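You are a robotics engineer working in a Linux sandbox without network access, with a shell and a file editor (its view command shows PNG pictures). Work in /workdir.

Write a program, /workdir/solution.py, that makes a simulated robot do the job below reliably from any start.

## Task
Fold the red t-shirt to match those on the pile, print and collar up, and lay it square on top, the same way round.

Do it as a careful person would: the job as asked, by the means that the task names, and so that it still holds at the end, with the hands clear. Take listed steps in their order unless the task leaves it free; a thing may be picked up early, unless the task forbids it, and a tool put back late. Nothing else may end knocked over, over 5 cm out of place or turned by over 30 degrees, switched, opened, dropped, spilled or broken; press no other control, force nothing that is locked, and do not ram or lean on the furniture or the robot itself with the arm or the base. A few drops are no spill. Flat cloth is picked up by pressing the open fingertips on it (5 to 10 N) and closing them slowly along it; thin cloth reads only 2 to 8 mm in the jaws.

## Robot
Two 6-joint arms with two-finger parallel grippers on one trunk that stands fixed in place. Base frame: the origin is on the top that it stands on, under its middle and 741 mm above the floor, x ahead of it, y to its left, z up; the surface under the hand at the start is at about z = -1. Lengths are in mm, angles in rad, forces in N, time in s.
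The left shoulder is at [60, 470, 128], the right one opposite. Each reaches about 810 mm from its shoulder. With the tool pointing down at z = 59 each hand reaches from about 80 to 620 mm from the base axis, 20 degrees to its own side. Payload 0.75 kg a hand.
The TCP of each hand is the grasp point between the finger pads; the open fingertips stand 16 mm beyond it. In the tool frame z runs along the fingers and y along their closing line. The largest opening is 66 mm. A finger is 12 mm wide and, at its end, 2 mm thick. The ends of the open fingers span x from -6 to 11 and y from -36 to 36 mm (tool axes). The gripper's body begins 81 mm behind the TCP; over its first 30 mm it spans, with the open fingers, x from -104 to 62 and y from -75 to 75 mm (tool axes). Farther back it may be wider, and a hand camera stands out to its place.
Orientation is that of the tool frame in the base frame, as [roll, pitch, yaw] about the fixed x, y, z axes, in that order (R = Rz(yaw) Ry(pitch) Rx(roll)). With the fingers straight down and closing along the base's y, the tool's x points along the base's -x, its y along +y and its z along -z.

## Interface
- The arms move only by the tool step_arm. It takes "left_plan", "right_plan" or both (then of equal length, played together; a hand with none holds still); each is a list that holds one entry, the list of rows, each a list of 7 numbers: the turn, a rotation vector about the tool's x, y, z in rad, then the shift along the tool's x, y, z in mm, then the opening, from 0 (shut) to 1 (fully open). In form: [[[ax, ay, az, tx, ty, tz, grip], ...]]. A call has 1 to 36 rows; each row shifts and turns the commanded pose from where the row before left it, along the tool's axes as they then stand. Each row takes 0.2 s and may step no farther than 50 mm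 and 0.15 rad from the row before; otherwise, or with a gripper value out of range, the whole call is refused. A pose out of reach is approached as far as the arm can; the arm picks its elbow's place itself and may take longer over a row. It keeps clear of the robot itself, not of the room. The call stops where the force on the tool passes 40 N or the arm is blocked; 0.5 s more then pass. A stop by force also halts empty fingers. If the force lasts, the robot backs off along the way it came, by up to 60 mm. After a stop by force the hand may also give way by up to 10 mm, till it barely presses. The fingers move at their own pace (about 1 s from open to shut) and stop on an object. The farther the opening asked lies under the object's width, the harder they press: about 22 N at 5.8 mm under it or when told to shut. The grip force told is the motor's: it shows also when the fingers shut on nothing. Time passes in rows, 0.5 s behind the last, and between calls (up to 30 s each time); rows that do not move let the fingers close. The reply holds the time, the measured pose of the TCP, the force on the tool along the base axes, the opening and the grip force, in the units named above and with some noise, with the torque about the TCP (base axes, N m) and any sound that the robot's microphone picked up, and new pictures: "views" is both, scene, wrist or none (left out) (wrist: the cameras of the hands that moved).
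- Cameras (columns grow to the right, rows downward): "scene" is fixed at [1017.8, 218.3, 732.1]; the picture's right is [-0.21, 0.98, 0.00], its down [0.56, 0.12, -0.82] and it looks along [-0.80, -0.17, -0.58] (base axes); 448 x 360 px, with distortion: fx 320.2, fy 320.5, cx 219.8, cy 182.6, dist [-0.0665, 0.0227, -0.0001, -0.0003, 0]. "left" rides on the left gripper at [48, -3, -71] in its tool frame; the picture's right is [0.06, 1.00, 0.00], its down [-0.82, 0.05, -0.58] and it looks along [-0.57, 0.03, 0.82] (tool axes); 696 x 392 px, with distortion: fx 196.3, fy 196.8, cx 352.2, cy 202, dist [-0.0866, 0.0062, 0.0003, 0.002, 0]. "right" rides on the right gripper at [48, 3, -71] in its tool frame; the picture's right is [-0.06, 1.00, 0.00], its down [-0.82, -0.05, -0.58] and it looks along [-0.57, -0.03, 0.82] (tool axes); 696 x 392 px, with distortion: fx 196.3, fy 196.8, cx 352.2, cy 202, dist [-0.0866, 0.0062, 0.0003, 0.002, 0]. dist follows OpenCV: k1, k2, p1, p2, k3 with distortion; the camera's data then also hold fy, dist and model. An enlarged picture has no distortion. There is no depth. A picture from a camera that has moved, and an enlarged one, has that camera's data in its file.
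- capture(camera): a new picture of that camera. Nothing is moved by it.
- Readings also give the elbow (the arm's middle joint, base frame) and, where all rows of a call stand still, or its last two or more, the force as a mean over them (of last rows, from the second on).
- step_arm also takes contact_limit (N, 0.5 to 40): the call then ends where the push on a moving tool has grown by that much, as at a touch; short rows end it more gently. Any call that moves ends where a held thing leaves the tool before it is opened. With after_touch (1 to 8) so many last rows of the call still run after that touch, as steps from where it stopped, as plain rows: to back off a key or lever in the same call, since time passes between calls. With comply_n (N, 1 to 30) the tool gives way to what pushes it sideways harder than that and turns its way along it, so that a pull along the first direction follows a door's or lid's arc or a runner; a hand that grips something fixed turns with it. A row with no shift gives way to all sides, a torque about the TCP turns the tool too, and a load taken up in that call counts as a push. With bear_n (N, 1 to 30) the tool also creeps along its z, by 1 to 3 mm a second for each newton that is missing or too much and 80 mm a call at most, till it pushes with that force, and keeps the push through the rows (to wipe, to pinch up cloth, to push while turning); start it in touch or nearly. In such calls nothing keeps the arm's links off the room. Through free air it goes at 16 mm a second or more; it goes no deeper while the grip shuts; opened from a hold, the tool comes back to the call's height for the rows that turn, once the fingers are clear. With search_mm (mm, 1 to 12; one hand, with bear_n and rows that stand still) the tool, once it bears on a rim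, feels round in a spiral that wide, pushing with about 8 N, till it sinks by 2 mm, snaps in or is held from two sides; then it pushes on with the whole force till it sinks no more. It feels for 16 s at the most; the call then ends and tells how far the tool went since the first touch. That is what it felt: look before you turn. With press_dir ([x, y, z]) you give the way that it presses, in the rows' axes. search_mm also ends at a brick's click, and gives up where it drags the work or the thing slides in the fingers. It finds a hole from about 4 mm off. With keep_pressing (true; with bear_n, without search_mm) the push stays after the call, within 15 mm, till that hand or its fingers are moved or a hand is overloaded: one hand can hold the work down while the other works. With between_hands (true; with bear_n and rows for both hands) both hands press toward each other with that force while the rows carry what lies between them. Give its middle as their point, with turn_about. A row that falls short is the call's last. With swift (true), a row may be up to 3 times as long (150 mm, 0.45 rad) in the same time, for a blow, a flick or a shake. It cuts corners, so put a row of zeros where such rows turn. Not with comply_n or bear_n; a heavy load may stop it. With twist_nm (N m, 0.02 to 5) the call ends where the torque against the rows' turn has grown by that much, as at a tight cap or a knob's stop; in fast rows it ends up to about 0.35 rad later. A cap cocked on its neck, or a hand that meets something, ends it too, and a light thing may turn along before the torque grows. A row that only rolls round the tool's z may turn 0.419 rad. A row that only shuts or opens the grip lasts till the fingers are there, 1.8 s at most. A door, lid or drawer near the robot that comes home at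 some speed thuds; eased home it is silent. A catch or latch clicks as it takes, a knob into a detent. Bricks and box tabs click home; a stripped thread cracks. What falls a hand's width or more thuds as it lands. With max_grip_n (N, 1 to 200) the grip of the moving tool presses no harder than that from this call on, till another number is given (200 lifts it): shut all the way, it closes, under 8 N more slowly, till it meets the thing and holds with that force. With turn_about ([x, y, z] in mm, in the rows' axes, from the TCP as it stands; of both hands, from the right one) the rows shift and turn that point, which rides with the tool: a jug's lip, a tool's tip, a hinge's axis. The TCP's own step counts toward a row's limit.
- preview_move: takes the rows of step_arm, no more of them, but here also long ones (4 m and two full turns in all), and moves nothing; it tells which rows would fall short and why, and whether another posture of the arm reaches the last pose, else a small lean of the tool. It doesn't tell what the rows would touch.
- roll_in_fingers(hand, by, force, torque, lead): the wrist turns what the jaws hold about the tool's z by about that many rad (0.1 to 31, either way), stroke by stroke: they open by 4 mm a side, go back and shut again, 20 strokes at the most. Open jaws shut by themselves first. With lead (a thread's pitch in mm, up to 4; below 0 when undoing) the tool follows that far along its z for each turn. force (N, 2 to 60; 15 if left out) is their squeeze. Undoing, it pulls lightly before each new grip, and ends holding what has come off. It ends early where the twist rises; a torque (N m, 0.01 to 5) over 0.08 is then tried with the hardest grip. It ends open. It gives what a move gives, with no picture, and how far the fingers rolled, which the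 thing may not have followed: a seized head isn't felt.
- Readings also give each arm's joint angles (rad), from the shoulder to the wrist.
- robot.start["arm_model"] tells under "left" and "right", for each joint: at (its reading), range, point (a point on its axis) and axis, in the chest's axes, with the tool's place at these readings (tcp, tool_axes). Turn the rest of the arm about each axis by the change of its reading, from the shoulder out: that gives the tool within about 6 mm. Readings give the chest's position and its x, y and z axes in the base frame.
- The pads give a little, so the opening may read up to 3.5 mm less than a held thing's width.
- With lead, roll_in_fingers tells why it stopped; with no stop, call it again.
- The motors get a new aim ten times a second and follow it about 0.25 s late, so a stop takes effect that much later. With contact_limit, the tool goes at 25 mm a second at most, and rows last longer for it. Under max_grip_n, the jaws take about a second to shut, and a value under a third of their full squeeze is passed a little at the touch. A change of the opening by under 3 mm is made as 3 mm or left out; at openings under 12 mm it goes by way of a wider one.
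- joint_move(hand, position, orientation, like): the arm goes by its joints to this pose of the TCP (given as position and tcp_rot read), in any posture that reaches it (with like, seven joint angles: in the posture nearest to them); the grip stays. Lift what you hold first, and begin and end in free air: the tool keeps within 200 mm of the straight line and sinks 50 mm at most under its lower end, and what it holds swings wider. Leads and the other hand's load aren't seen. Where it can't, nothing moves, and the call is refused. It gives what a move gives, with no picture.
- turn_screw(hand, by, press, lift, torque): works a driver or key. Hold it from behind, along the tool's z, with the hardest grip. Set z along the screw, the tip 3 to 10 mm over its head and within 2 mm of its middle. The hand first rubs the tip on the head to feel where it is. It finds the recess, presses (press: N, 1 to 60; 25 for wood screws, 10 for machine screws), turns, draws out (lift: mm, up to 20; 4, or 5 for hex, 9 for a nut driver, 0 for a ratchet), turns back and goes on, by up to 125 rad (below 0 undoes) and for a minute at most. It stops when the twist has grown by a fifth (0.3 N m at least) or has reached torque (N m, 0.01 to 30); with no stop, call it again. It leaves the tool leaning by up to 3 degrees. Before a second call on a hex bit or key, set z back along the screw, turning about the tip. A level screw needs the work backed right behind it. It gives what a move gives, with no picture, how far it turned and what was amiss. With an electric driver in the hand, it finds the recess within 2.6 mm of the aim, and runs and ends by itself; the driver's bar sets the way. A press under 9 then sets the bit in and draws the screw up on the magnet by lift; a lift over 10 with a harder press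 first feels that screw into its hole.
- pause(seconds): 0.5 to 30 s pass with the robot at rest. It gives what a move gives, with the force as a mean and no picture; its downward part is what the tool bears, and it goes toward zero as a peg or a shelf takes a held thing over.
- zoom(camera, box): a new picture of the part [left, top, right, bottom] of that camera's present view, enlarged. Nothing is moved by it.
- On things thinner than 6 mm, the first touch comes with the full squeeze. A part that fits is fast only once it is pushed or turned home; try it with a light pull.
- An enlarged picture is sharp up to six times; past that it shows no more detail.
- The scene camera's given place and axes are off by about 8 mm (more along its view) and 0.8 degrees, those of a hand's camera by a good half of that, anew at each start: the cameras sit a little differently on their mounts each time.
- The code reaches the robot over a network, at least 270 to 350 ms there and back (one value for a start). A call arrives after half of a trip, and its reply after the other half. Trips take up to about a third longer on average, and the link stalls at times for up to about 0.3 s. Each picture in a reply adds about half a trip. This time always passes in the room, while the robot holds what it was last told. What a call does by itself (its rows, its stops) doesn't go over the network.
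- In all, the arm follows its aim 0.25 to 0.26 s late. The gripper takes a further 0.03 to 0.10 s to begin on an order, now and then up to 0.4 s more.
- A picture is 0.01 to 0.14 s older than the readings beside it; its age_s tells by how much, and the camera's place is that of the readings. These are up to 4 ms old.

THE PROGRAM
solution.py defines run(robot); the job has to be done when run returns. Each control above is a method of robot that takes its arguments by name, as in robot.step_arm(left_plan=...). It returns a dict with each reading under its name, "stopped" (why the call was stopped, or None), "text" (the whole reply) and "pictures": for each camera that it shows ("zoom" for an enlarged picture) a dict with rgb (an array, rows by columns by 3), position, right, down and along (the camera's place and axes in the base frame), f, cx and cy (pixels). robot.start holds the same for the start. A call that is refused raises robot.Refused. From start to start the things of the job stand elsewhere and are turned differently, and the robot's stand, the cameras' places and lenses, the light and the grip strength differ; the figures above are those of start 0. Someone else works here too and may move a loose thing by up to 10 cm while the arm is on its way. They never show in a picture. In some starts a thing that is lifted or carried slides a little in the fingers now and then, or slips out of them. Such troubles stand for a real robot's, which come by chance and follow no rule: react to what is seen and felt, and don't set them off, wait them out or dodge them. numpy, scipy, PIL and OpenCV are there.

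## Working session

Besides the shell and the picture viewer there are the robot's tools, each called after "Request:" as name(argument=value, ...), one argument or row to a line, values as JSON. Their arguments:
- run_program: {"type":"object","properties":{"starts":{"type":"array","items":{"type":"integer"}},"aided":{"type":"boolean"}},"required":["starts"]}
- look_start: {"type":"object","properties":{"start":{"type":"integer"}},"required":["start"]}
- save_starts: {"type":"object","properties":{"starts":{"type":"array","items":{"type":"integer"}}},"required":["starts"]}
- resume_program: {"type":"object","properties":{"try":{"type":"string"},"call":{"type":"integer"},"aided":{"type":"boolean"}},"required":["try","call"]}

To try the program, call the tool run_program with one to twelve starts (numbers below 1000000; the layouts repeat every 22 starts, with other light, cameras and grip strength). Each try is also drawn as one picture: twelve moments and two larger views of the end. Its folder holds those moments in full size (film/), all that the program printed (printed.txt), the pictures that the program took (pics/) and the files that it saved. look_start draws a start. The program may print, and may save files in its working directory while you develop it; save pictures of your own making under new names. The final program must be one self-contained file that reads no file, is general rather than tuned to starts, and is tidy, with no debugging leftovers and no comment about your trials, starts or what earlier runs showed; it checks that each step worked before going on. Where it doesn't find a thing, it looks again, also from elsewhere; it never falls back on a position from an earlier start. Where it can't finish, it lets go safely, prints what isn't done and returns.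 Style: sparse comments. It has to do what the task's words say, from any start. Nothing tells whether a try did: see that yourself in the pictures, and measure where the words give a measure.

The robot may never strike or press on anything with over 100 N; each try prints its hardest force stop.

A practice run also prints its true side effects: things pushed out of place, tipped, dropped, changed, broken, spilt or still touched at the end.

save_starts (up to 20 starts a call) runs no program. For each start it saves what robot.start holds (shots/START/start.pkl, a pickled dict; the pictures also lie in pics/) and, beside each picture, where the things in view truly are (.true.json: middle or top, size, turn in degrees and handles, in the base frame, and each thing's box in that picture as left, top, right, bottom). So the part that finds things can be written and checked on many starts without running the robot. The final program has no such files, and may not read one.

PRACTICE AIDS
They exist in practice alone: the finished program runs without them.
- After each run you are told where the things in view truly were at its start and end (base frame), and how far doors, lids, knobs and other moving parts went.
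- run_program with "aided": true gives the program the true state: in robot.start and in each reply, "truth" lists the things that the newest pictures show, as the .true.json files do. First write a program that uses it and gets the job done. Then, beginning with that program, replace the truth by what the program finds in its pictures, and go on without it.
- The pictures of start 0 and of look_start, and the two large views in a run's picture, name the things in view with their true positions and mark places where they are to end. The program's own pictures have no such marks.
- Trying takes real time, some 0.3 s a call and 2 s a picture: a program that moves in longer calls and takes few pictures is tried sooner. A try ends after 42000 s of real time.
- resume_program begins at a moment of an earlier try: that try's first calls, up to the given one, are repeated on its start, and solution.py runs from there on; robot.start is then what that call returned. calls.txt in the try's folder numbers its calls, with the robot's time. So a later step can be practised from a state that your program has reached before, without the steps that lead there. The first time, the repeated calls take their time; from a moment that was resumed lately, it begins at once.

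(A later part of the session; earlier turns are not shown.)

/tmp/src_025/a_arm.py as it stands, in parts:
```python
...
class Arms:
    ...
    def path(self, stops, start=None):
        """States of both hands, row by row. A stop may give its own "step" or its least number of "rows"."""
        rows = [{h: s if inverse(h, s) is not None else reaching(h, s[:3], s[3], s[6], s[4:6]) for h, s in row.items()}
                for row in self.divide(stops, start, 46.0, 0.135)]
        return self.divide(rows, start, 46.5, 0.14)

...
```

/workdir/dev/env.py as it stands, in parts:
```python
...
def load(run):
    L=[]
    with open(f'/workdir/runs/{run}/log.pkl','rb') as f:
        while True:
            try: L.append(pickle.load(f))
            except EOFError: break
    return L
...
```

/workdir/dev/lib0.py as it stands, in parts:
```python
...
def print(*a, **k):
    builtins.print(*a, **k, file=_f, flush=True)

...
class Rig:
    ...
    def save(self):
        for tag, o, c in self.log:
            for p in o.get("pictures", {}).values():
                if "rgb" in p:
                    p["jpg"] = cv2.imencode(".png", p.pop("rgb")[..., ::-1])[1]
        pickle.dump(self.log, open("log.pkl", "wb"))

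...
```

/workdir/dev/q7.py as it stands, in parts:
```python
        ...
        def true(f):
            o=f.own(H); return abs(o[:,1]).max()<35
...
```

```bash
cd /workdir && ls runs/025_start889 | head -40; head -c 5000 runs/025_start889/verbose.txt
```

```text
calls.txt
film
film.png
log.pkl
m011_look.jpg
m020_look.jpg
m030_look.jpg
m032_hover.jpg
m040_look.jpg
m051_look.jpg
m054_look.jpg
m065_look.jpg
m068_look.jpg
m079_look.jpg
m082_look.jpg
m093_look.jpg
m096_look.jpg
m107_look.jpg
m110_look.jpg
m121_look.jpg
m124_look.jpg
m135_look.jpg
m138_look.jpg
m149_look.jpg
m152_look.jpg
m163_look.jpg
m166_look.jpg
m177_look.jpg
m180_look.jpg
m191_look.jpg
m194_look.jpg
m205_look.jpg
m208_look.jpg
m219_look.jpg
m222_look.jpg
m233_look.jpg
m236_look.jpg
m247_look.jpg
m250_look.jpg
m261_look.jpg
[1] tour<survey t=1.6 real=3 rows=4 | l [250 440 270] e[3 1 2] F[ 4 -1  3] w66.0 | r [ 250 -440  270] e[1 0 1] F[3 1 4] w66.0
[2] tour<survey t=4.2 real=6 rows=6 | l [250 300 280] e[-3  3 -1] F[-4  2 -3] w66.0 | r [ 250 -300  280] e[-3 -2 -1] F[-3 -2 -4] w66.0
[3] tour<survey t=7.0 real=10 rows=7 | l [350 200 400] e[-3  2 -3] F[-2  2 -5] w66.0 | r [ 350 -200  400] e[-4 -2 -4] F[-3 -3 -4] w66.0
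[4] tour<survey t=9.4 real=14 rows=5 | l [330 150 190] e[ 3 -1  1] F[-1  2  0] w66.0 | r [ 330 -150  190] e[5 0 0] F[-2 -3 -1] w66.0
[5] tour<survey t=13.2 real=19 rows=12 | l [330 150 190] e[ 1  0 -3] F[ 2 -2  1] w66.0 | r [ 330 -150  190] e[ 2 -1 -5] F[5 4 3] w66.0
[6] tour<survey t=15.7 real=22 rows=6 | l [330 400 190] e[ 0 -1 -3] F[ 6 -2  1] w66.0 | r [ 330 -400  190] e[ 1  1 -3] F[6 1 2] w66.0
[7] tour<survey t=18.1 real=26 rows=5 | l [250 300 280] e[-1  0 -4] F[-2  2 -4] w66.0 | r [ 250 -300  280] e[ 1 -1 -4] F[-2 -1 -4] w66.0
[8] tour<survey t=21.0 real=29 rows=8 | l [490 320 190] e[-3  1  1] F[-7  3 -3] w66.0 | r [ 490 -320  190] e[-4  0  0] F[-7 -2 -3] w66.0
[9] tour<survey t=22.9 real=33 rows=3 | l [420 280 280] e[ 2  0 -9] F[ 0  0 -2] w66.0 | r [ 420 -280  280] e[  2   2 -10] F[ 0  1 -3] w66.0
[10] tour<survey t=25.3 real=36 rows=5 | l [210 280 290] e[ 3 -5  2] F[ 2 -4  3] w66.0 | r [ 210 -280  290] e[3 3 0] F[2 3 4] w66.0
[11] tour<survey t=29.9 real=42 rows=16 | l [300 200 410] e[-4  0 -3] F[-3  3 -6] w66.0 | r [ 300 -200  410] e[-4  0 -4] F[-3 -3 -5] w66.0
calibration 541 [ 1.2  2.5 10.2] -6.6
calibration 717 [0.9 1.6 3.3] -6.7
calibration 679 [0.8 1.4 2.6] -6.6
walled
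stale views []
look 11 area 32693.75 pile [-53. 207.] 169.0 206 201 36 [ -7. -39.]
[12] feel_table<survey t=45.1 real=92 rows=16 | l [442 320 118] e[-3  1  1] F[-6  2 -1] w40.0 | r [ 442 -320  118] e[-4  0 -3] F[-7 -3 -1] w40.0
[13] feel_table<survey t=54.1 real=100 rows=23 | l [442 320 -19] e[3 0 5] F[1 0 2] w40.0 | r [ 442 -320  -19] e[2 1 3] F[1 1 2] w40.0
felt {'left': np.float64(-6.7), 'right': np.float64(-8.7)}
[14] feel_table<survey t=55.7 real=101 rows=3 | l [442 320 118] e[ -1   1 -11] F[ 0  0 -3] w40.0 | r [ 442 -320  118] e[ -1  -1 -11] F[ 0  0 -4] w40.0
shove {'left': array([-161.30273282,  204.60039746,   -2.26714648,   -3.33352709,    0.34357297,   -0.06676536,    1.        ])} 294 31 [273. 243.] 186.0
[15] shove<wrapped t=64.0 real=117 rows=25 | l [-215  215   76] e[  7   1 -10] F[5 4 0] w65.8 | r [ 260 -480  290] e[ 1  2 -5] F[ 0  0 -4] w64.7
[17] shove<wrapped t=67.9 real=124 rows=33 stops so far: 1, the hardest at 42 N stopped in row 9 (left hand): the force on the tool passed its limit at 42 N (the readings are from after the  | l [141 205  76] e[-334    8  -66] F[4 3 0] w65.8
SETBACK a move ended early: stopped in row 9 (left hand): the force on the tool passed its limit at 42 N (the readings are from after the stop); the commanded pose is now the measured one
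[18] tour<look t=73.9 real=130 rows=25 stops so far: 1, the hardest at 42 N | l [420 280 280] e[ -6   0 -10] F[-6  3 -5] w65.8 | r [ 420 -280  280] e[  1  -1 -10] F[-7 -3 -4] w64.7
[19] tour<look t=76.2 real=133 rows=5 stops so far: 1, the hardest at 42 N | l [210 280 290] e[-3 -4 -5] F[ 3 -4  4] w65.8 | r [ 210 -280  290] e[ 6  3 -7] F[3 3 2] w64.7
RESYNC right [ 6.8521292   3.47117354 -5.463755  ]
[20] tour<look t=80.7 real=138 rows=16 stops so far: 1, the hardest at 42 N | l [300 200 410] e[-5  2 -9] F[-4  2 -5] w65.8 | r [ 300 -200  410] e[-6 -4 -1] F[-3 -3 -4] w64.7
look 20 area 35212.5 pile [-21. 209.] 165.0 216 232 36 [  4. -59.]
shove {'left': array([-142.45989594,  224.14030481,   -2.26714648,   -3.40334026,    0.33807873,   -0.09056916,    1.        ])} 277 86 [216. 206.] 194.0
[21] shove<wrapped t=91.9 real=149 rows=36 stops so far: 1, the hardest at 42 N | l [-135  234  116] e[0 1 0] F[3 4 0] w65.8 | r [ 265 -446  305] e[-3  0  2] F[4 1 3] w64.7
[22] shove<wrapped t=93.8 real=151 rows=5 stops so far: 1, the hardest at 42 N | l [-196  238   76] e[-1  1  1] F[4 3 0] w65.8 | r [ 260 -480  290] e[-4 -1  2] F[ 2 -1  3] w64.7
[24] shove<wrapped t=101.7 real=163 rows=29 stops so far: 1, the hardest at 42 N | l [ 74 154  76] e[-6  5 -8] F[ 0  0 -4] w65.8
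[25] tour<look t=107.3 real=170 rows=22 stops so far: 1, the hardest at 42 N | l [420 280 280] e[-7 -1 -8] F[-4  2 -3] w65.8 | r [ 420 -280  280] e[-7 -3 -1] F[-6 -3 -5] w64.7
[26] tour<look t=109.8 real=173 rows=5 stops so far: 1, the hardest at 42 N | l [210 280 290] e[-2 -5 -4] F[ 3 -3  3] w65.8 | r [ 210 -280  290] e[-5  1 -1] F[3 3 3] w64.7
[27] tour<look t=114.5 real=178 rows=16 stops so far: 1, the hardest at 42 N | l [300 200 410] e[-5  0 -7] F[-2  3 -5] w65.8 | r [ 300 -200  410] e[-6 -4 -2] F[-2 -2 -3] w64.7
[28] tour<look t=119.3 real=182 rows=16 stops so far: 1, the hardest at 42 N | l [260 116 200] e[-6  1 -5] F[-3  6 -2] w65.8
[29] tour<look t=121.1 real=184 rows=3 stops so far: 1, the hardest at 42 N | l [306 206 200] e[-6 -4 -7] F[ 5 -5  1] w65.8
[30] tour<look t=122.8 real=186 rows=3 stops so 
```

```bash
cd /workdir && cat src/b_see.py
```

```text
# ---------------------------------------------------------------- pictures

CELL = 2.5
CORNER = np.array([-150.0, -780.0])
GRID = CORNER + CELL * np.stack(np.indices((360, 625)), axis=-1)
FINGER = np.array([[x * (10.5 + 0.25 * back), y * (4 + 0.5 * back), -back] for x in (1, -1) for y in (0, 1) for back in (-1, 55)])


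def disc(radius):
    size = 2 * int(round(radius / CELL)) + 1
    return cv2.getStructuringElement(cv2.MORPH_ELLIPSE, (size, size))


def morph(mask, operation, radius):
    return cv2.morphologyEx(mask.astype(np.uint8), operation, disc(radius)) > 0


def area(mask):
    return mask.sum() * CELL ** 2


def sample(image, points):
    """Values of a map of the table at points."""
    cells = np.moveaxis((np.atleast_2d(points) - CORNER) / CELL, -1, 0)
    return ndimage.map_coordinates(np.asarray(image, np.float32), cells, order=1, mode="nearest")


def depth_in(mask):
    """Distance to the mask's border: above zero inside, below zero outside."""
    inner, outer = (cv2.distanceTransform(m.astype(np.uint8), cv2.DIST_L2, 5) for m in (mask, ~mask))
    return CELL * np.where(mask, inner - 0.5, 0.5 - outer).clip(-999, 999)


def blobs(mask, least_area):
    labels, count = ndimage.label(mask)
    areas = np.bincount(labels.ravel(), minlength=count + 1)[1:] * CELL ** 2
    return [labels == i + 1 for i in np.argsort(-areas) if areas[i] > least_area]


def outline(mask):
    contours = cv2.findContours(mask.astype(np.uint8), cv2.RETR_EXTERNAL, cv2.CHAIN_APPROX_NONE)[0]
    return CORNER + CELL * max(contours, key=len)[:, 0, ::-1]


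class View:
    """One picture, sorted into kinds of pixels, with the camera's place."""

    def __init__(self, camera, reply):
        self.data = data = reply["pictures"][camera]
        self.camera = camera
        self.given = np.array(data["position"], float), np.stack([data[k] for k in ("right", "down", "along")], axis=1)
        self.position, self.axes = self.given

        # How the camera's pose depends on the 30 errors: joints and camera mount of each hand, scene camera.
        self.effect = np.zeros((6, 30))
        if camera in HANDS:
            first = 12 * HANDS.index(camera)
            self.effect[:, first:first + 6] = joint_effect(camera, joint_readings(camera, reply), self.position)
            self.effect[:, first + 6:first + 12] = np.kron(np.eye(2), read_pose(camera, reply)[1])
        else:
            self.effect[:, 24:] = np.eye(6)

        rgb = np.asarray(data["rgb"], np.float32)
        red, green, blue = cv2.split(np.log(cv2.GaussianBlur(rgb, (0, 0), 0.8) + 8))
        redness = red - green - 0.6 * (green - blue)
        self.grey = np.log(rgb.mean(axis=2) + 5)
        self.yellow = green - blue
        self.cloth = self.ink = dyed = morph((redness > 0.33) & (red > np.log(42)), cv2.MORPH_OPEN, CELL)
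        if dyed.any():
            pale = ~dyed & (green > np.median(green[dyed]) + 0.35) & (green - blue < np.median((green - blue)[dyed]) + 0.04)
            between, patches = morph(dyed, cv2.MORPH_CLOSE, 14 * CELL), ndimage.label(pale)[0]
            enclosed = np.bincount(patches.ravel(), between.ravel()) > 0.3 * np.bincount(patches.ravel())
            self.ink = pale & (between | enclosed[patches])
            self.cloth = ndimage.binary_fill_holes(morph(dyed | self.ink, cv2.MORPH_CLOSE, CELL))
        warm = cv2.GaussianBlur(red - blue, (0, 0), 1.3) > 0.25
        self.wood = morph(warm & (abs(redness - 0.03) < 0.15) & (red > np.log(55)), cv2.MORPH_CLOSE, CELL) & ~self.cloth
        dark = morph((red < np.log(85)) & (red - blue < 0.22), cv2.MORPH_OPEN, CELL)
        dark |= morph((red < np.log(62)) & ~dyed, cv2.MORPH_OPEN, 3 * CELL)
        hidden = ndimage.binary_fill_holes(morph(dark, cv2.MORPH_DILATE, 3 * CELL)).astype(np.uint8)
        for side in (1, -1) if camera in HANDS else ():
            point, axes = read_pose(camera, reply)
            finger = point + (FINGER + [0, reply[camera + "_gripper_width"] / 2, 0]) * [1, side, 1] @ axes.T
            cv2.fillConvexPoly(hidden, cv2.convexHull(np.transpose(self.pixels(finger)).astype(np.int32)), 1)
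        self.clear = hidden == 0

    def correct(self, errors):
        change = self.effect @ errors
        self.position = self.given[0] + change[:3]
        self.axes = Rotation.from_rotvec(change[3:]).as_matrix() @ self.given[1]
        return self

    def pixels(self, points):
        local = (points - self.position) @ self.axes
        x, y = (local[..., i] / np.maximum(local[..., 2], 1e-3) for i in (0, 1))
        k1, k2, p1, p2, k3 = self.data["dist"]
        r2 = np.minimum(x * x + y * y, 9)
        scale = 1 + r2 * (k1 + r2 * (k2 + r2 * k3))
        u = self.data["cx"] + self.data["f"] * (x * scale + 2 * p1 * x * y + p2 * (r2 + 2 * x * x))
        v = self.data["cy"] + self.data["fy"] * (y * scale + 2 * p2 * x * y + p1 * (r2 + 2 * y * y))
        return [np.where(r2 < 9, w, -99).astype(np.float32) for w in (u, v)]

    def from_above(self, height, *layers):
        """Layers of the picture as maps of a level plane, and last how steeply each cell is seen."""
        points = np.dstack([GRID, np.full(GRID.shape[:2], height)])
        u, v = self.pixels(points)
        steep = (self.position[2] - height) / np.linalg.norm(points - self.position, axis=2)
        return [cv2.remap(layer.astype(np.float32), u, v, cv2.INTER_LINEAR) for layer in layers] + [steep]


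# ---------------------------------------------------------------- calibration on the table's grain

def grain(view, height):
    grey, wood, steep = view.from_above(height, view.grey, morph(view.wood, cv2.MORPH_ERODE, 2 * CELL))
    seen = morph((wood > 0.99) & (steep > 0.5), cv2.MORPH_ERODE, 8).astype(np.float32)
    fine, coarse = (cv2.GaussianBlur(grey * seen, (0, 0), s) / (cv2.GaussianBlur(seen, (0, 0), s) + 1e-6)
                    for s in (0.8, 5))
    return np.clip(fine - coarse, -0.12, 0.12) * seen, seen


def match_grain(one, other, search, half=16):
    """Yields a place in one map, the same place in the other, and a weight matrix for their difference."""
    shared = cv2.blur(one[1] * other[1], (2 * half, 2 * half))[half:-half:20, half:-half:20]
    padded = np.pad(other[0], search)
    for i, j in 20 * np.argwhere(shared > 0.8):
        size = 2 * (half + search)
        score = cv2.matchTemplate(padded[i:i + size, j:j + size], one[0][i:i + 2 * half, j:j + 2 * half],
                                  cv2.TM_CCORR_NORMED)
        a, b = np.unravel_index(score.argmax(), score.shape)
        if not 0.5 < score[a, b] < 0.999 or min(a, b) < 1 or max(a, b) >= 2 * search:
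            continue
        s = score[a - 1:a + 2, b - 1:b + 2].astype(float)
        mixed = (s[0, 2] + s[2, 0] - s[0, 0] - s[2, 2]) / 4
        curve = np.array([[2 * s[1, 1] - s[0, 1] - s[2, 1], mixed], [mixed, 2 * s[1, 1] - s[1, 0] - s[1, 2]]])
        if np.linalg.eigvalsh(curve)[0] > 2e-3:
            fine = np.linalg.solve(curve, [(s[2, 1] - s[0, 1]) / 2, (s[1, 2] - s[1, 0]) / 2]).clip(-1, 1)
            place = GRID[i + half, j + half]
            yield place, place + CELL * (fine + [a, b] - search), np.linalg.cholesky(curve / (1.05 - s[1, 1])).T


def ground_points(views, index, rays, height):
    """Where rays meet the table, and how that changes with the 30 errors and the table's height."""
    origin = np.array([v.position for v in views])[index]
    way = np.einsum("nij,nj->ni", np.array([v.axes for v in views])[index], rays)
    way *= ((height - origin[:, 2]) / way[:, 2])[:, None]
    shift = np.dstack([np.tile(np.eye(2), (len(way), 1, 1)), -way[:, :2] / way[:, 2:]])
    turn = shift @ np.stack([np.cross(e, way) for e in np.eye(3)], axis=-1)
    slope = np.dstack([shift, turn]) @ np.array([v.effect for v in views])[index]
    return (origin + way)[:, :2], np.dstack([slope, -shift[:, :, 2]])


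def calibrate(views):
    """The errors of joints and cameras, and the table's height, with which all views of the grain agree."""
    spread = np.array(([0.02] * 3 + [0.035] * 3 + [3.5] * 3 + [0.006] * 3) * 2 + [8] * 3 + [0.012] * 3 + [4.0])
    expected = np.r_[np.zeros(30), -4.0]
    x = expected.copy()
    for search, tolerances in ((22, (30, 20, 10, 10, 5, 5, 3, 3, 2)), (9, (4, 3, 2, 1, 1)), (4, (1, 1, 0.7, 0.7))):
        maps = [grain(v, x[30]) for v in views]
        found = [(a, b, (np.r_[p, x[30]] - views[a].position) @ views[a].axes,
                  (np.r_[q, x[30]] - views[b].position) @ views[b].axes, weight)
                 for a, b in itertools.combinations(range(len(views)), 2)
                 for p, q, weight in match_grain(maps[a], maps[b], search)]
        if len(found) < 100:
            break
        a, b, rays_a, rays_b, weights = (np.array(column) for column in zip(*found))
        for tolerance in tolerances:
            (p, dp), (q, dq) = ground_points(views, a, rays_a, x[30]), ground_points(views, b, rays_b, x[30])
            miss = np.einsum("nij,nj->ni", weights, p - q)
            trust = 0.15 / np.sqrt(1 + (miss ** 2).sum(axis=1) / tolerance ** 2)
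            slope = (weights @ (dp - dq) * trust[:, None, None]).reshape(-1, 31)
            x -= np.linalg.solve(slope.T @ slope + np.diag(spread ** -2),
                                 slope.T @ (miss * trust[:, None]).ravel() + (x - expected) / spread ** 2)
            for v in views:
                v.correct(x[:30])
        dbg("calibration", len(found), np.percentile(np.linalg.norm(p - q, axis=1), [25, 50, 75]).round(1), x[30].round(1))  #D
    return x[:30], x[30]


# ---------------------------------------------------------------- what lies on the table

def cloth_map(views, height):
    """Cells of a level plane that no view shows to be free of cloth, and how much print each shows."""
    red, bare, white, seen = (np.zeros(GRID.shape[:2], np.float32) for _ in range(4))
    for v in views:
        inside, ink, clear, steep = v.from_above(height, v.cloth, v.ink, v.clear)
        weight = (clear > 0.99) * np.clip((steep - 0.35) / 0.3, 0, 1)
        red += weight * (inside > 0.5)
        bare += weight * (inside <= 0.5)
        white += weight * ink
        seen += weight
    cloth = morph((red > 0.2) & (bare < 0.7) & (bare < 0.5 * red), cv2.MORPH_OPEN, CELL)
    cloth = ndimage.binary_fill_holes(morph(cloth, cv2.MORPH_CLOSE, 2 * CELL))
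    return cloth, white / (seen + 1e-6)


def is_missing(view, mask, height):
    """Whether a hand's camera shows bare table well inside the rim of a mask."""
    wood, steep = view.from_above(height, view.wood & view.clear)
    bare, depth = blobs((wood > 0.9) & (steep > 0.5), 8000), depth_in(mask)
    return view.camera in HANDS and any(area(patch & (depth > 16)) > 600 for patch in bare)


class Box:
    """A rectangle on the table. Its "up" points to the collar; own coordinates are (across, up)."""

    def __init__(self, centre, angle, width=0.0, length=0.0):
        self.centre, self.angle, self.width, self.length = np.array(centre, float), angle, width, length
        self.up, self.across = heading(angle), heading(angle - np.pi / 2)

    def place(self, own):
        return self.centre + np.asarray(own) @ [self.across, self.up]

    def own(self, points):
        return (points - self.centre) @ np.transpose([self.across, self.up])

    def carried_to(self, pose):
        box = Box(pose.centre, pose.angle, self.width, self.length)
        box.height, box.mask, box.print = self.height, box.distance(GRID) < 0, box.place(self.own(self.print))
        return box

    def distance(self, points):
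        beyond = abs(self.own(points)) - [self.width / 2, self.length / 2]
        return np.linalg.norm(np.maximum(beyond, 0), axis=-1) + np.minimum(beyond.max(axis=-1), 0)


def find_table(views, height):
    """The rectangle that holds the most of the table's colour and the least of any other."""
    votes, weights = np.zeros((2, *GRID.shape[:2]), np.float32)
    middle = Box([280, 0], 0, 700, 300).distance(GRID) < 0
    for hand in HANDS:
        maps = [v.from_above(height, v.yellow, v.clear & ~v.cloth) for v in views if v.camera == hand]
        maps = [(yellow, (clear > 0.99) * (steep > 0.45) * steep ** 2) for yellow, clear, steep in maps]
        usual = np.median(np.concatenate([yellow[middle & (weight > 0)] for yellow, weight in maps]))
        for yellow, weight in maps:
            votes += weight * np.clip(0.17 - abs(yellow - usual), -0.05, 0.05)
            weights += weight
    votes = (votes / (weights + 0.1) - 0.002).ravel()
    fits = []
    for angle in np.radians(np.arange(-30, 31)):
        frame = Box([0, 0], angle)
        across, ahead = (frame.own(GRID).reshape(-1, 2) // 5).astype(int).T
        front, right, left = (np.cumsum(np.bincount(index[part], votes[part])) for index, part in (
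            (ahead, (ahead > 35) & (abs(across) < 100)), (across, (ahead > 35) & (ahead < 90) & (across > 0)),
            (-across, (ahead > 35) & (ahead < 90) & (across < 0))))
        low, high = 5 * np.array([-left.argmax(), -10]), 5 * np.array([right.argmax() + 1, front.argmax() + 1])
        fits.append(Box(frame.place((low + high) / 2), angle, *(high - low)))
    return max(fits, key=lambda box: votes[((box.distance(GRID) < 0) & (GRID[..., 0] > 175)).ravel()].sum())


def is_walled(views, table, height):
    """Whether the dark skirting of a wall, rather than the floor, shows past the table's far edge."""
    inner, outer = (table.place(np.linspace([-400, table.length / 2 + d], [400, table.length / 2 + d], 41)) for d in (-25, 18))
    darker = []
    for v in views:
        grey, wood, _ = v.from_above(height, v.grey, v.wood)
        darker += list((sample(grey, outer) < sample(grey, inner) - 0.2)[(sample(wood, inner) > 0.9) & (sample(grey, outer) > 1)])
    return sum(darker) >= len(darker) / 2


def fit_box(mask, rough_angle):
    """The rectangle whose sides run along most of a mask's outline."""
    edge = outline(mask)
    best = None
    for angle in rough_angle + np.radians(np.arange(-40, 41)):
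        frame = Box(edge.mean(axis=0), angle)
        own = frame.own(edge)
        bounds = np.percentile(own, [10, 90], axis=0).ravel()
        values = own[:, [0, 1, 0, 1]]
        for _ in range(2):
            nearest = abs(values - bounds).argmin(axis=1)
            bounds = np.array([np.median(values[nearest == k, k]) if (nearest == k).any() else bounds[k] for k in range(4)])
        cost = np.log1p((abs(values - bounds).min(axis=1) / 6) ** 2).mean()
        if best is None or cost < best[0]:
            best = cost, Box(frame.place((bounds[:2] + bounds[2:]) / 2), angle, *(bounds[2:] - bounds[:2] + CELL))
    return best[1]


def print_height(views, region, table):
    """The height at which the views agree best on the print inside a region."""
    def agreement(height):
        points = np.c_[GRID[region], np.full(region.sum(), height)][None, :30000]
        ink, seen = np.array([cv2.remap(np.dstack([v.ink, v.clear]).astype(np.float32), *v.pixels(points), cv2.INTER_LINEAR)[0]
                              for v in views if v.ink.any()]).transpose(2, 0, 1)
        return np.triu(ink @ ink.T, 1).sum() / (np.triu(ink @ seen.T + seen @ ink.T, 1).sum() + 1)
    return max(table + np.arange(4, 100, 2), key=agreement) if any(v.ink.any() for v in views) else table


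def print_frame(ink, region, rough_angle):
    """The middle of the print, turned so that the rows of its letters run across."""
    points, weights = GRID[region & (ink > 0.2)], ink[region & (ink > 0.2)]

    def sharpness(angle):
        up = points @ heading(angle)
        rows = np.bincount((up - up.min() + 12).astype(int), weights, 400)
        return (ndimage.gaussian_filter1d(rows, 3, order=1) ** 2).sum()

    frame = Box(np.average(points, axis=0, weights=weights), max(rough_angle + np.radians(np.arange(-25, 26)), key=sharpness))
    low, high = np.percentile(frame.own(points)[:, 0], [3, 97])
    return Box(frame.place([(low + high) / 2, 0]), frame.angle)


def folded_top(views, blob, table, height=None, angle=None):
    """The top face of what lies folded in a blob, with its height and print, or None if it shows no print."""
    near = morph(blob, cv2.MORPH_DILATE, 15)
    height = height or print_height(views, depth_in(blob) > 0.3 * depth_in(blob).max(), table)
    ink = (cloth_map(views, height)[1] > 0.4) & near
    faces = blobs(cloth_map(views, height - 6)[0] & near, 15000)
    if area(ink) < 3000 or not faces:
        return None
    middle = GRID[ink].mean(axis=0)
    box = fit_box(faces[0], angle_of(GRID[faces[0]].mean(axis=0) - middle) if angle is None else angle)
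    box.height, box.mask, box.print = height, faces[0], middle
    return box


def tips(mask):
    """Corners that stick out of a mask, as (point, outward direction, share of a disc there that is cloth)."""
    edge = outline(mask)
    kernel = disc(45).astype(np.float32)
    share = sample(cv2.filter2D(mask.astype(np.float32), -1, kernel / kernel.sum()), edge)
    inside = GRID[mask]
    found = []
    for i in np.argsort(share):
        if share[i] < 0.42 and all(np.linalg.norm(edge[i] - t[0]) > 70 for t in found):
            near = inside[np.linalg.norm(inside - edge[i], axis=1) < 45]
            found.append((edge[i], unit(edge[i] - near.mean(axis=0)), share[i]))
    return found


class Flank:
    """One side of a spread shirt. Own coordinates run from its hem corner: (outward, toward the collar)."""

    def __init__(self, corner, angle, handed):
        self.corner, self.angle, self.handed = np.array(corner, float), angle, handed
        self.up, self.out = heading(angle), heading(angle + handed * np.pi / 2)

    def way(self, own):
        return np.asarray(own) @ [self.out, self.up]

    def place(self, own):
        return self.corner + self.way(own)

    def own(self, points):
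        return (points - self.corner) @ np.transpose([self.out, self.up])


def fit_flank(mask, rough):
    """Fits the hem and the side seam near a hem corner, and measures the shirt from there."""
    depth = depth_in(mask)
    edges = np.r_[np.linspace([0, 15], [0, 110], 16), np.linspace([-20, 0], [-190, 0], 16)]

    def moved(x):
        return Flank(rough.corner + x[:2], rough.angle + x[2] / 150, rough.handed)

    best = minimize(lambda x: np.log1p((sample(depth, moved(x).place(edges)) / 5) ** 2).mean(), np.zeros(3),
                    method="Nelder-Mead", options={"initial_simplex": 12 * np.eye(4, 3), "xatol": 0.3, "fatol": 0.01})
    flank = moved(best.x)
    out, up = flank.own(GRID[mask]).T
    flank.width = -np.median([out[abs(up - rung) < 5].min(initial=0) for rung in range(25, 100, 15)])
    flank.length = up[abs(out + 140) < 60].max(initial=0)
    misfit = np.percentile(abs(sample(depth, flank.place(edges))).reshape(2, -1), 80, axis=1).max()
    hem = abs(sample(depth, flank.place(np.linspace([-20, 0], [25 - flank.width, 0], 20)))).max()
    sleeve = area((out > 22) & (up > 120)) > 700
    flank.straight = misfit < 9 and hem < 20
    flank.whole = flank.straight and sleeve and flank.length > BODY_LENGTH - 85
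    flank.doubt = misfit + abs(flank.width - BODY_WIDTH) / 5 + 8 * (not sleeve) + 20 * (np.percentile(up, 1) < -15)
    return flank


def flanks(mask, ink):
    """Sides of a mask that may be a straight hem and seam, well away from the print, the likeliest first."""
    found = []
    for (point, outward, _), handed in itertools.product(tips(mask), (1, -1)):
        flank = fit_flank(mask, Flank(point, angle_of(outward) - handed * 0.75 * np.pi, handed))
        (out, up), printed = flank.own(GRID[mask]).T, flank.own(GRID[ink])[:, 1]
        if flank.straight and 185 < flank.width < 375 and flank.length > max(220, 490 - flank.width) and area(printed < 150) < 600:
            widths = [area(abs(up - rung) < 10) / 20 for rung in range(30, 190, 15)]
            flank.sure = (flank.doubt < 10 and np.ptp(widths) < 25 and area(printed < 190) < 100
                          and np.ptp(out) > flank.width + 80)
            found.append(flank)
    return sorted(found, key=lambda f: f.doubt)


def flank_of(mask, box, handed):
    """One side of a shirt that fills a box. Where its hem corner is untidy, the box's side stands in for it."""
    out, up = Flank(box.centre, box.angle, handed).own(GRID[mask]).T
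    hem = np.percentile(up, 1)
    rough = Flank(box.place([-handed * np.percentile(out[up < hem + 130], 99), hem]), box.angle, handed)
    rough.whole = False
    flank = fit_flank(mask, rough)
    return flank if flank.straight and abs(flank.angle - box.angle) < 0.25 else rough


def edge_near(mask, point):
    edge = ndimage.gaussian_filter1d(outline(mask), 4, axis=0, mode="wrap")
    return edge[np.linalg.norm(edge - point, axis=1).argmin()]
```

View /workdir/runs/025_start889/film.png

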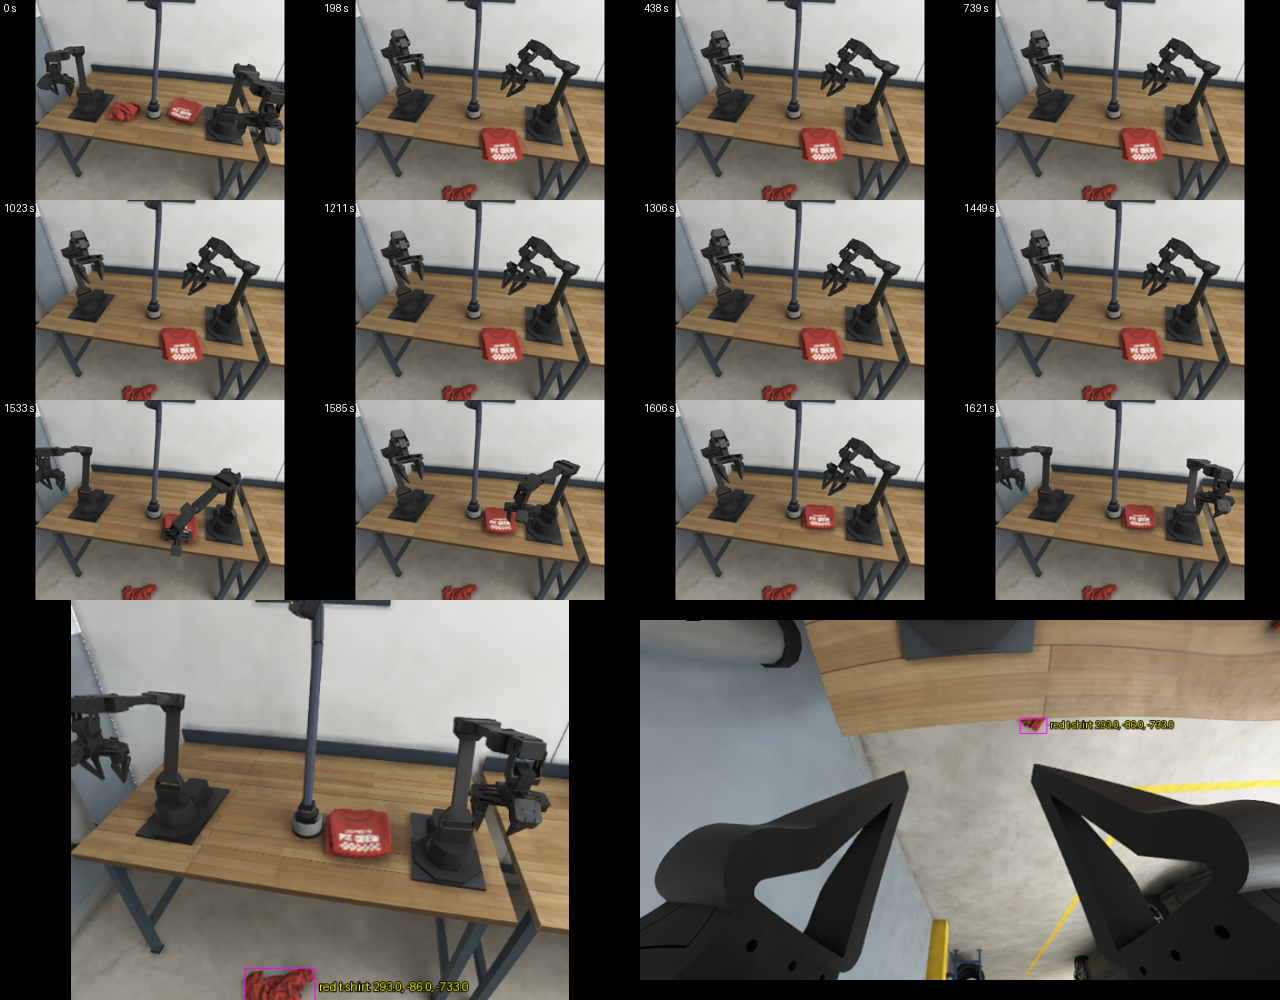

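```bash
cd /workdir && sed -n 42,70p runs/025_start889/verbose.txt | cut -c1-260; python3 -c "
from PIL import Image
ims=[Image.open('runs/025_start889/'+n) for n in ('m011_look.jpg','m030_look.jpg','m032_hover.jpg')]
print([i.size for i in ims])
W=max(i.size[0] for i in ims);H=sum(i.size[1] for i in ims)
o=Image.new('RGB',(W,H));y=0
for i in ims: o.paste(i,(0,y)); y+=i.size[1]
o.thumbnail((1100,1900)); o.save('pics/b.png')"
```

```text
pairs [(29, [40.0, -100.0], [115.0, -302.0]), (17, [40.0, -100.0], [-35.0, -322.0]), (0, [-70.0, -142.0], [115.0, -302.0])]
shake_out [345.  90.] -25.0 5 194
no plan (0, [('left', [35.0, -113.0], 0), ('right', [104.0, -294.0], 61)])
draw_in [  40. -100.] [430.  40.]
plan 1.08 0 [] {'right': [35.09, -113.11, -14.27, 4.35, -0.04, -0.09, 0.72]}
[31] pinch<take t=134.1 real=197 rows=36 stops so far: 1, the hardest at 42 N | l [260 434 268] e[ -5  -2 -10] F[ 0 -1 -4] w65.8 | r [ 101 -135  186] e[-4 -2  3] F[0 0 2] w52.8
[32] pinch<take t=137.3 real=201 rows=12 stops so far: 1, the hardest at 42 N | l [260 480 290] e[-4 -2 -8] F[-3 -1 -3] w65.8 | r [  35 -113  111] e[-3 -6  0] F[ 1 -6  0] w46.6
[33] close_on<pinch t=139.6 real=216 rows=4 stops so far: 1, the hardest at 42 N | r [  35 -113    0] e[-4  0  5] F[0 1 2] w46.6
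[34] close_on<pinch t=141.6 real=260 rows=5 stops so far: 1, the hardest at 42 N | r [  38 -113  -21] e[-6  3 15] F[-1 -7 25] w46.9
[35] close_on<pinch t=143.9 real=318 rows=2 stops so far: 1, the hardest at 42 N | r [  38 -113    9] e[-2 -7 -9] F[ 0  0 -4] w3.5
[36] carry<handle t=147.8 real=429 rows=14 stops so far: 1, the hardest at 42 N | r [430  40  -4] e[-7 -4 -5] F[-7 -9  1] w3.5
[37] let_go<handle t=150.7 real=506 rows=8 stops so far: 1, the hardest at 42 N | r [424  32 133] e[ -4  -2 -22] F[ 0  1 -4] w29.5
[38] tour<look t=157.4 real=514 rows=28 stops so far: 1, the hardest at 42 N | l [420 280 280] e[-5 -2 -9] F[-7  3 -5] w65.8 | r [ 420 -280  280] e[ -2   0 -10] F[ 2  1 -3] w65.1
[39] tour<look t=159.7 real=517 rows=5 stops so far: 1, the hardest at 42 N | l [210 280 290] e[ 0 -5 -2] F[ 2 -4  3] w65.8 | r [ 210 -280  290] e[-1 -2 -2] F[2 3 4] w65.1
[40] tour<look t=164.5 real=522 rows=16 stops so far: 1, the hardest at 42 N | l [300 200 410] e[-4  0 -6] F[-3  2 -4] w65.8 | r [ 300 -200  410] e[-5 -2 -2] F[-3 -3 -5] w65.1
look 40 area 0.0 pile [241. 213.] 192.0 212 236 36 [  6. -65.]
[41] tour<next_step t=169.9 real=528 rows=16 stops so far: 1, the hardest at 42 N | l [250 440 270] e[-2 -4 -4] F[ 3 -2  3] w65.8 | r [ 250 -440  270] e[-4  0  1] F[4 0 3] w65.1
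[42] tour<next_step t=172.5 real=531 rows=6 stops so far: 1, the hardest at 42 N | l [250 300 280] e[-6  1 -7] F[-2  2 -3] w65.8 | r [ 250 -300  280] e[-6 -4  0] F[-3 -3 -4] w65.1
[43] tour<next_step t=175.2 real=535 rows=7 stops so far: 1, the hardest at 42 N | l [350 200 400] e[-3  1 -8] F[-4  3 -5] w65.8 | r [ 350 -200  400] e[-4 -3 -3] F[-2 -3 -4] w65.1
[44] tour<next_step t=177.6 real=538 rows=5 stops so far: 1, the hardest at 42 N | l [330 150 190] e[-5 -1 -4] F[-2  1  0] w65.8 | r [ 330 -150  190] e[-2 -4  3] F[0 1 2] w65.1
[45] tour<next_step t=181.4 real=542 rows=12 stops so far: 1, the hardest at 42 N | l [330 150 190] e[-8 -2 -6] F[-2  3 -1] w65.8 | r [ 330 -150  190] e[-6 -3 -1] F[-3 -4 -2] w65.1
[46] tour<next_step t=184.0 real=545 rows=6 stops so far: 1, the hardest at 42 N | l [330 400 190] e[-2 -4 -6] F[ 5 -1  2] w65.8 | r [ 330 -400  190] e[-5  0 -3] F[5 0 2] w65.1
[47] tour<next_step t=186.3 real=548 rows=5 stops so far: 1, the hardest at 42 N | l [250 300 280] e[-3 -2 -6] F[-2  2 -4] w65.8 | r [ 250 -300  280] e[-6 -2 -4] F[-2 -2 -4] w65.1
[48] tour<next_step t=189.3 real=551 rows=8 stops so far: 1, the hardest at 42 N | l [490 320 190] e[-9 -5 -9] F[-7  3 -4] w65.8 | r [ 490 -320  190] e[-11  -4  -3] F[-6 -2 -3] w65.1
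[49] tour<next_step t=191.2 real=554 rows=3 stops so far: 1, the hardest at 42 N | l [420 280 280] e[ -2  -5 -17] F[ 0 -1 -3] w65.8 | r [ 420 -280  280] e[ -1  -1 -11] F[ 0  1 -3] w65.1
[50] tour<next_step t=193.5 real=557 rows=5 stops so far: 1, the hardest at 42 N | l [210 280 290] e[-2 -5 -4] F[ 1 -4  3] w65.8 | r [ 210 -280  290] e[-1  2  0] F[2 3 2] w65.1
[51] tour<next_step t=198.4 real=563 rows=16 stops so far: 1, the hardest at 42 N | l [300 200 410] e[-3 -1 -6] F[-2  2 -4] w65.8 | r [ 300 -200  410] e[-5 -3 -2] F[-2 -2 -1] w65.1
look 51 area 0.0 pile [238. 214.] 191.0 206 229 36 [  5. -67.]
SETBACK no shirt in view
[(1250, 720), (1250, 720), (1250, 720)]
```

View /workdir/pics/b.png

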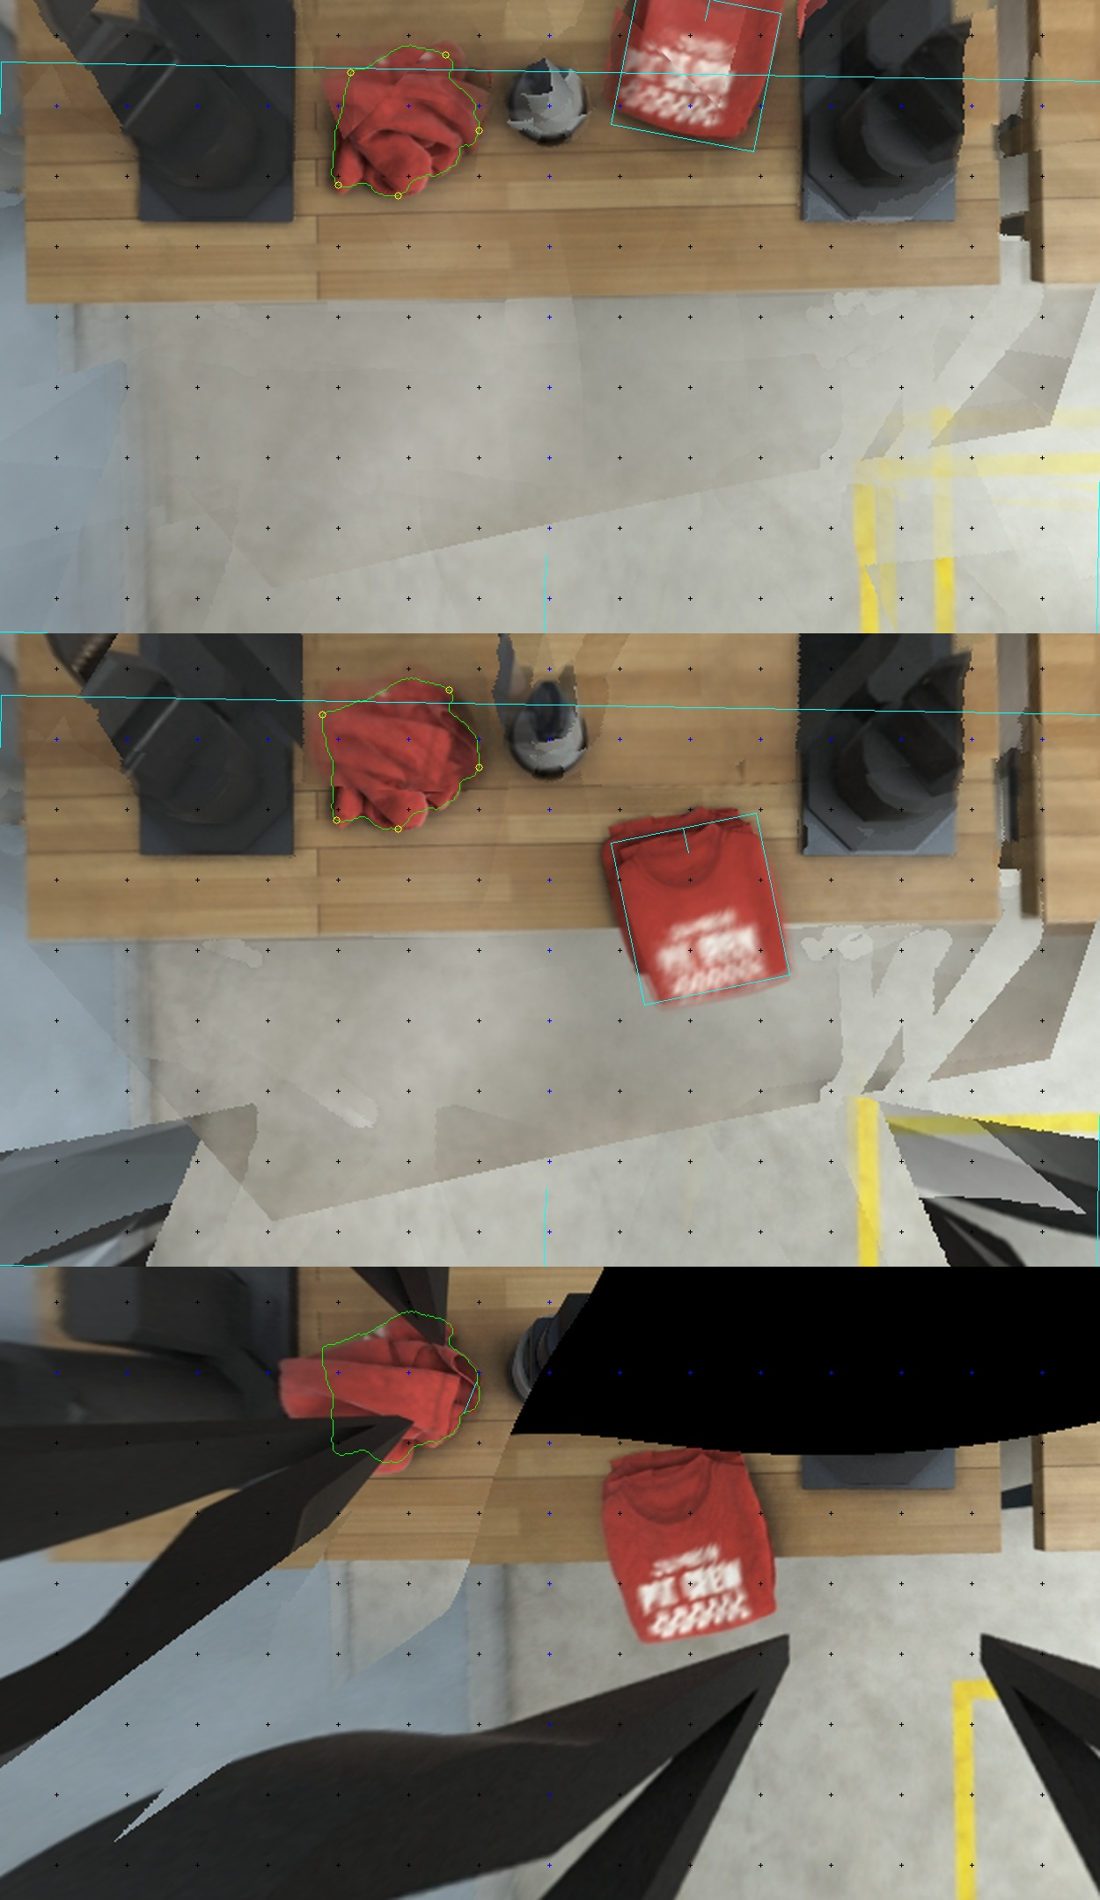

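```bash
cd /workdir && ls shots | wc -l; cat > dev/q20.py <<'E'
import json,glob,os,numpy as np,collections
rows=collections.defaultdict(list)
for d in sorted(glob.glob('shots/*'),key=lambda p:int(os.path.basename(p))):
    s=int(os.path.basename(d))
    fs=glob.glob(d+'/pics/*scene*.true.json')
    if not fs: continue
    t=json.load(open(fs[0]))
    if s==0: print(json.dumps(t)[:900])
    break
E
python3 dev/q20.py; ls dev
```

```text
88
{"time_s": 0.0, "things": [{"name": "red t-shirt", "centre": [428.0, -251.0, 29.0], "corners": [[515.0, -352.0, 14.0], [445.0, -146.0, 12.0], [318.0, -208.0, 5.0], [421.0, -351.0, 8.0]], "top_z": 87.0, "own_corners": [[504.0, -277.0, 0.0], [441.0, -223.0, 3.0], [446.0, -166.0, 0.0], [477.0, -344.0, 0.0]], "lies_open": 0.18, "neck": [331.0, -220.0, 8.0], "box": [54, 220, 139, 271]}, {"name": "folded red t-shirt", "centre": [290.0, 248.0, 30.0], "size": [215.0, 244.0, 21.0], "yaw": 80.0, "tilt": 0, "foot_top_z": [19.0, 40.0], "box": [233, 207, 311, 271]}, {"name": "folded red t-shirt", "centre": [281.0, 252.0, 9.0], "size": [215.0, 244.0, 21.0], "yaw": 77.0, "tilt": 0, "foot_top_z": [-3.0, 21.0], "box": [231, 226, 292, 273]}]}
all6.sh
ba.py
ba2.py
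ba_006_start10.pkl
ba_006_start15.pkl
ba_006_start17.pkl
ba_006_start2.pkl
ba_006_start39.pkl
ba_006_start54.pkl
ba_006_start76.pkl
ba_006_start8.pkl
build.py
cache.pkl
cam.py
e1.py
e2.py
e3.py
e4.py
e5.py
e6.py
e7.py
ed.py
ends.py
env.py
fake.py
fin.py
lib0.py
looks.py
mk.py
mont.py
pics.py
q1.py
q10.py
q11.py
q12.py
q13.py
q14.py
q15.py
q16.py
q17.py
q2.py
q20.py
q3.py
q4.py
q5.py
q6.py
q7.py
q8.py
q9.py
res.py
s14.pkl
show.py
spread13.pkl
stages.py
stands.py
t1.py
t2.py
t3.py
t4.py
t5.py
t6.py
t7.py
t8.py
tr.py
tr2.py
widths.py
```

Request:
save_starts(
  starts=[1307,1329,1351,1373,1395,1417,1439,1461,1483,1505,1527,1549,1571,1593,1615,1637,1659,1681,1703,1725],
)

```text
shots/1307: start.pkl, pics/000_scene.true.json, pics/000_right.true.json, pics/000_left.true.json
shots/1329: start.pkl, pics/000_scene.true.json, pics/000_right.true.json, pics/000_left.true.json
shots/1351: start.pkl, pics/000_scene.true.json, pics/000_right.true.json, pics/000_left.true.json
shots/1373: start.pkl, pics/000_scene.true.json, pics/000_right.true.json, pics/000_left.true.json
shots/1395: start.pkl, pics/000_scene.true.json, pics/000_right.true.json, pics/000_left.true.json
shots/1417: start.pkl, pics/000_scene.true.json, pics/000_right.true.json, pics/000_left.true.json
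shots/1439: start.pkl, pics/000_scene.true.json, pics/000_right.true.json, pics/000_left.true.json
shots/1461: start.pkl, pics/000_scene.true.json, pics/000_right.true.json, pics/000_left.true.json
shots/1483: start.pkl, pics/000_scene.true.json, pics/000_right.true.json, pics/000_left.true.json
shots/1505: start.pkl, pics/000_scene.true.json, pics/000_right.true.json, pics/000_left.true.json
shots/1527: start.pkl, pics/000_scene.true.json, pics/000_right.true.json, pics/000_left.true.json
shots/1549: start.pkl, pics/000_scene.true.json, pics/000_right.true.json, pics/000_left.true.json
shots/1571: start.pkl, pics/000_scene.true.json, pics/000_right.true.json, pics/000_left.true.json
shots/1593: start.pkl, pics/000_scene.true.json, pics/000_right.true.json, pics/000_left.true.json
shots/1615: start.pkl, pics/000_scene.true.json, pics/000_right.true.json, pics/000_left.true.json
shots/1637: start.pkl, pics/000_scene.true.json, pics/000_right.true.json, pics/000_left.true.json
shots/1659: start.pkl, pics/000_scene.true.json, pics/000_right.true.json, pics/000_left.true.json
shots/1681: start.pkl, pics/000_scene.true.json, pics/000_right.true.json, pics/000_left.true.json
shots/1703: start.pkl, pics/000_scene.true.json, pics/000_right.true.json, pics/000_left.true.json
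shots/1725: start.pkl, pics/000_scene.true.json, pics/000_right.true.json, pics/000_left.true.json
```

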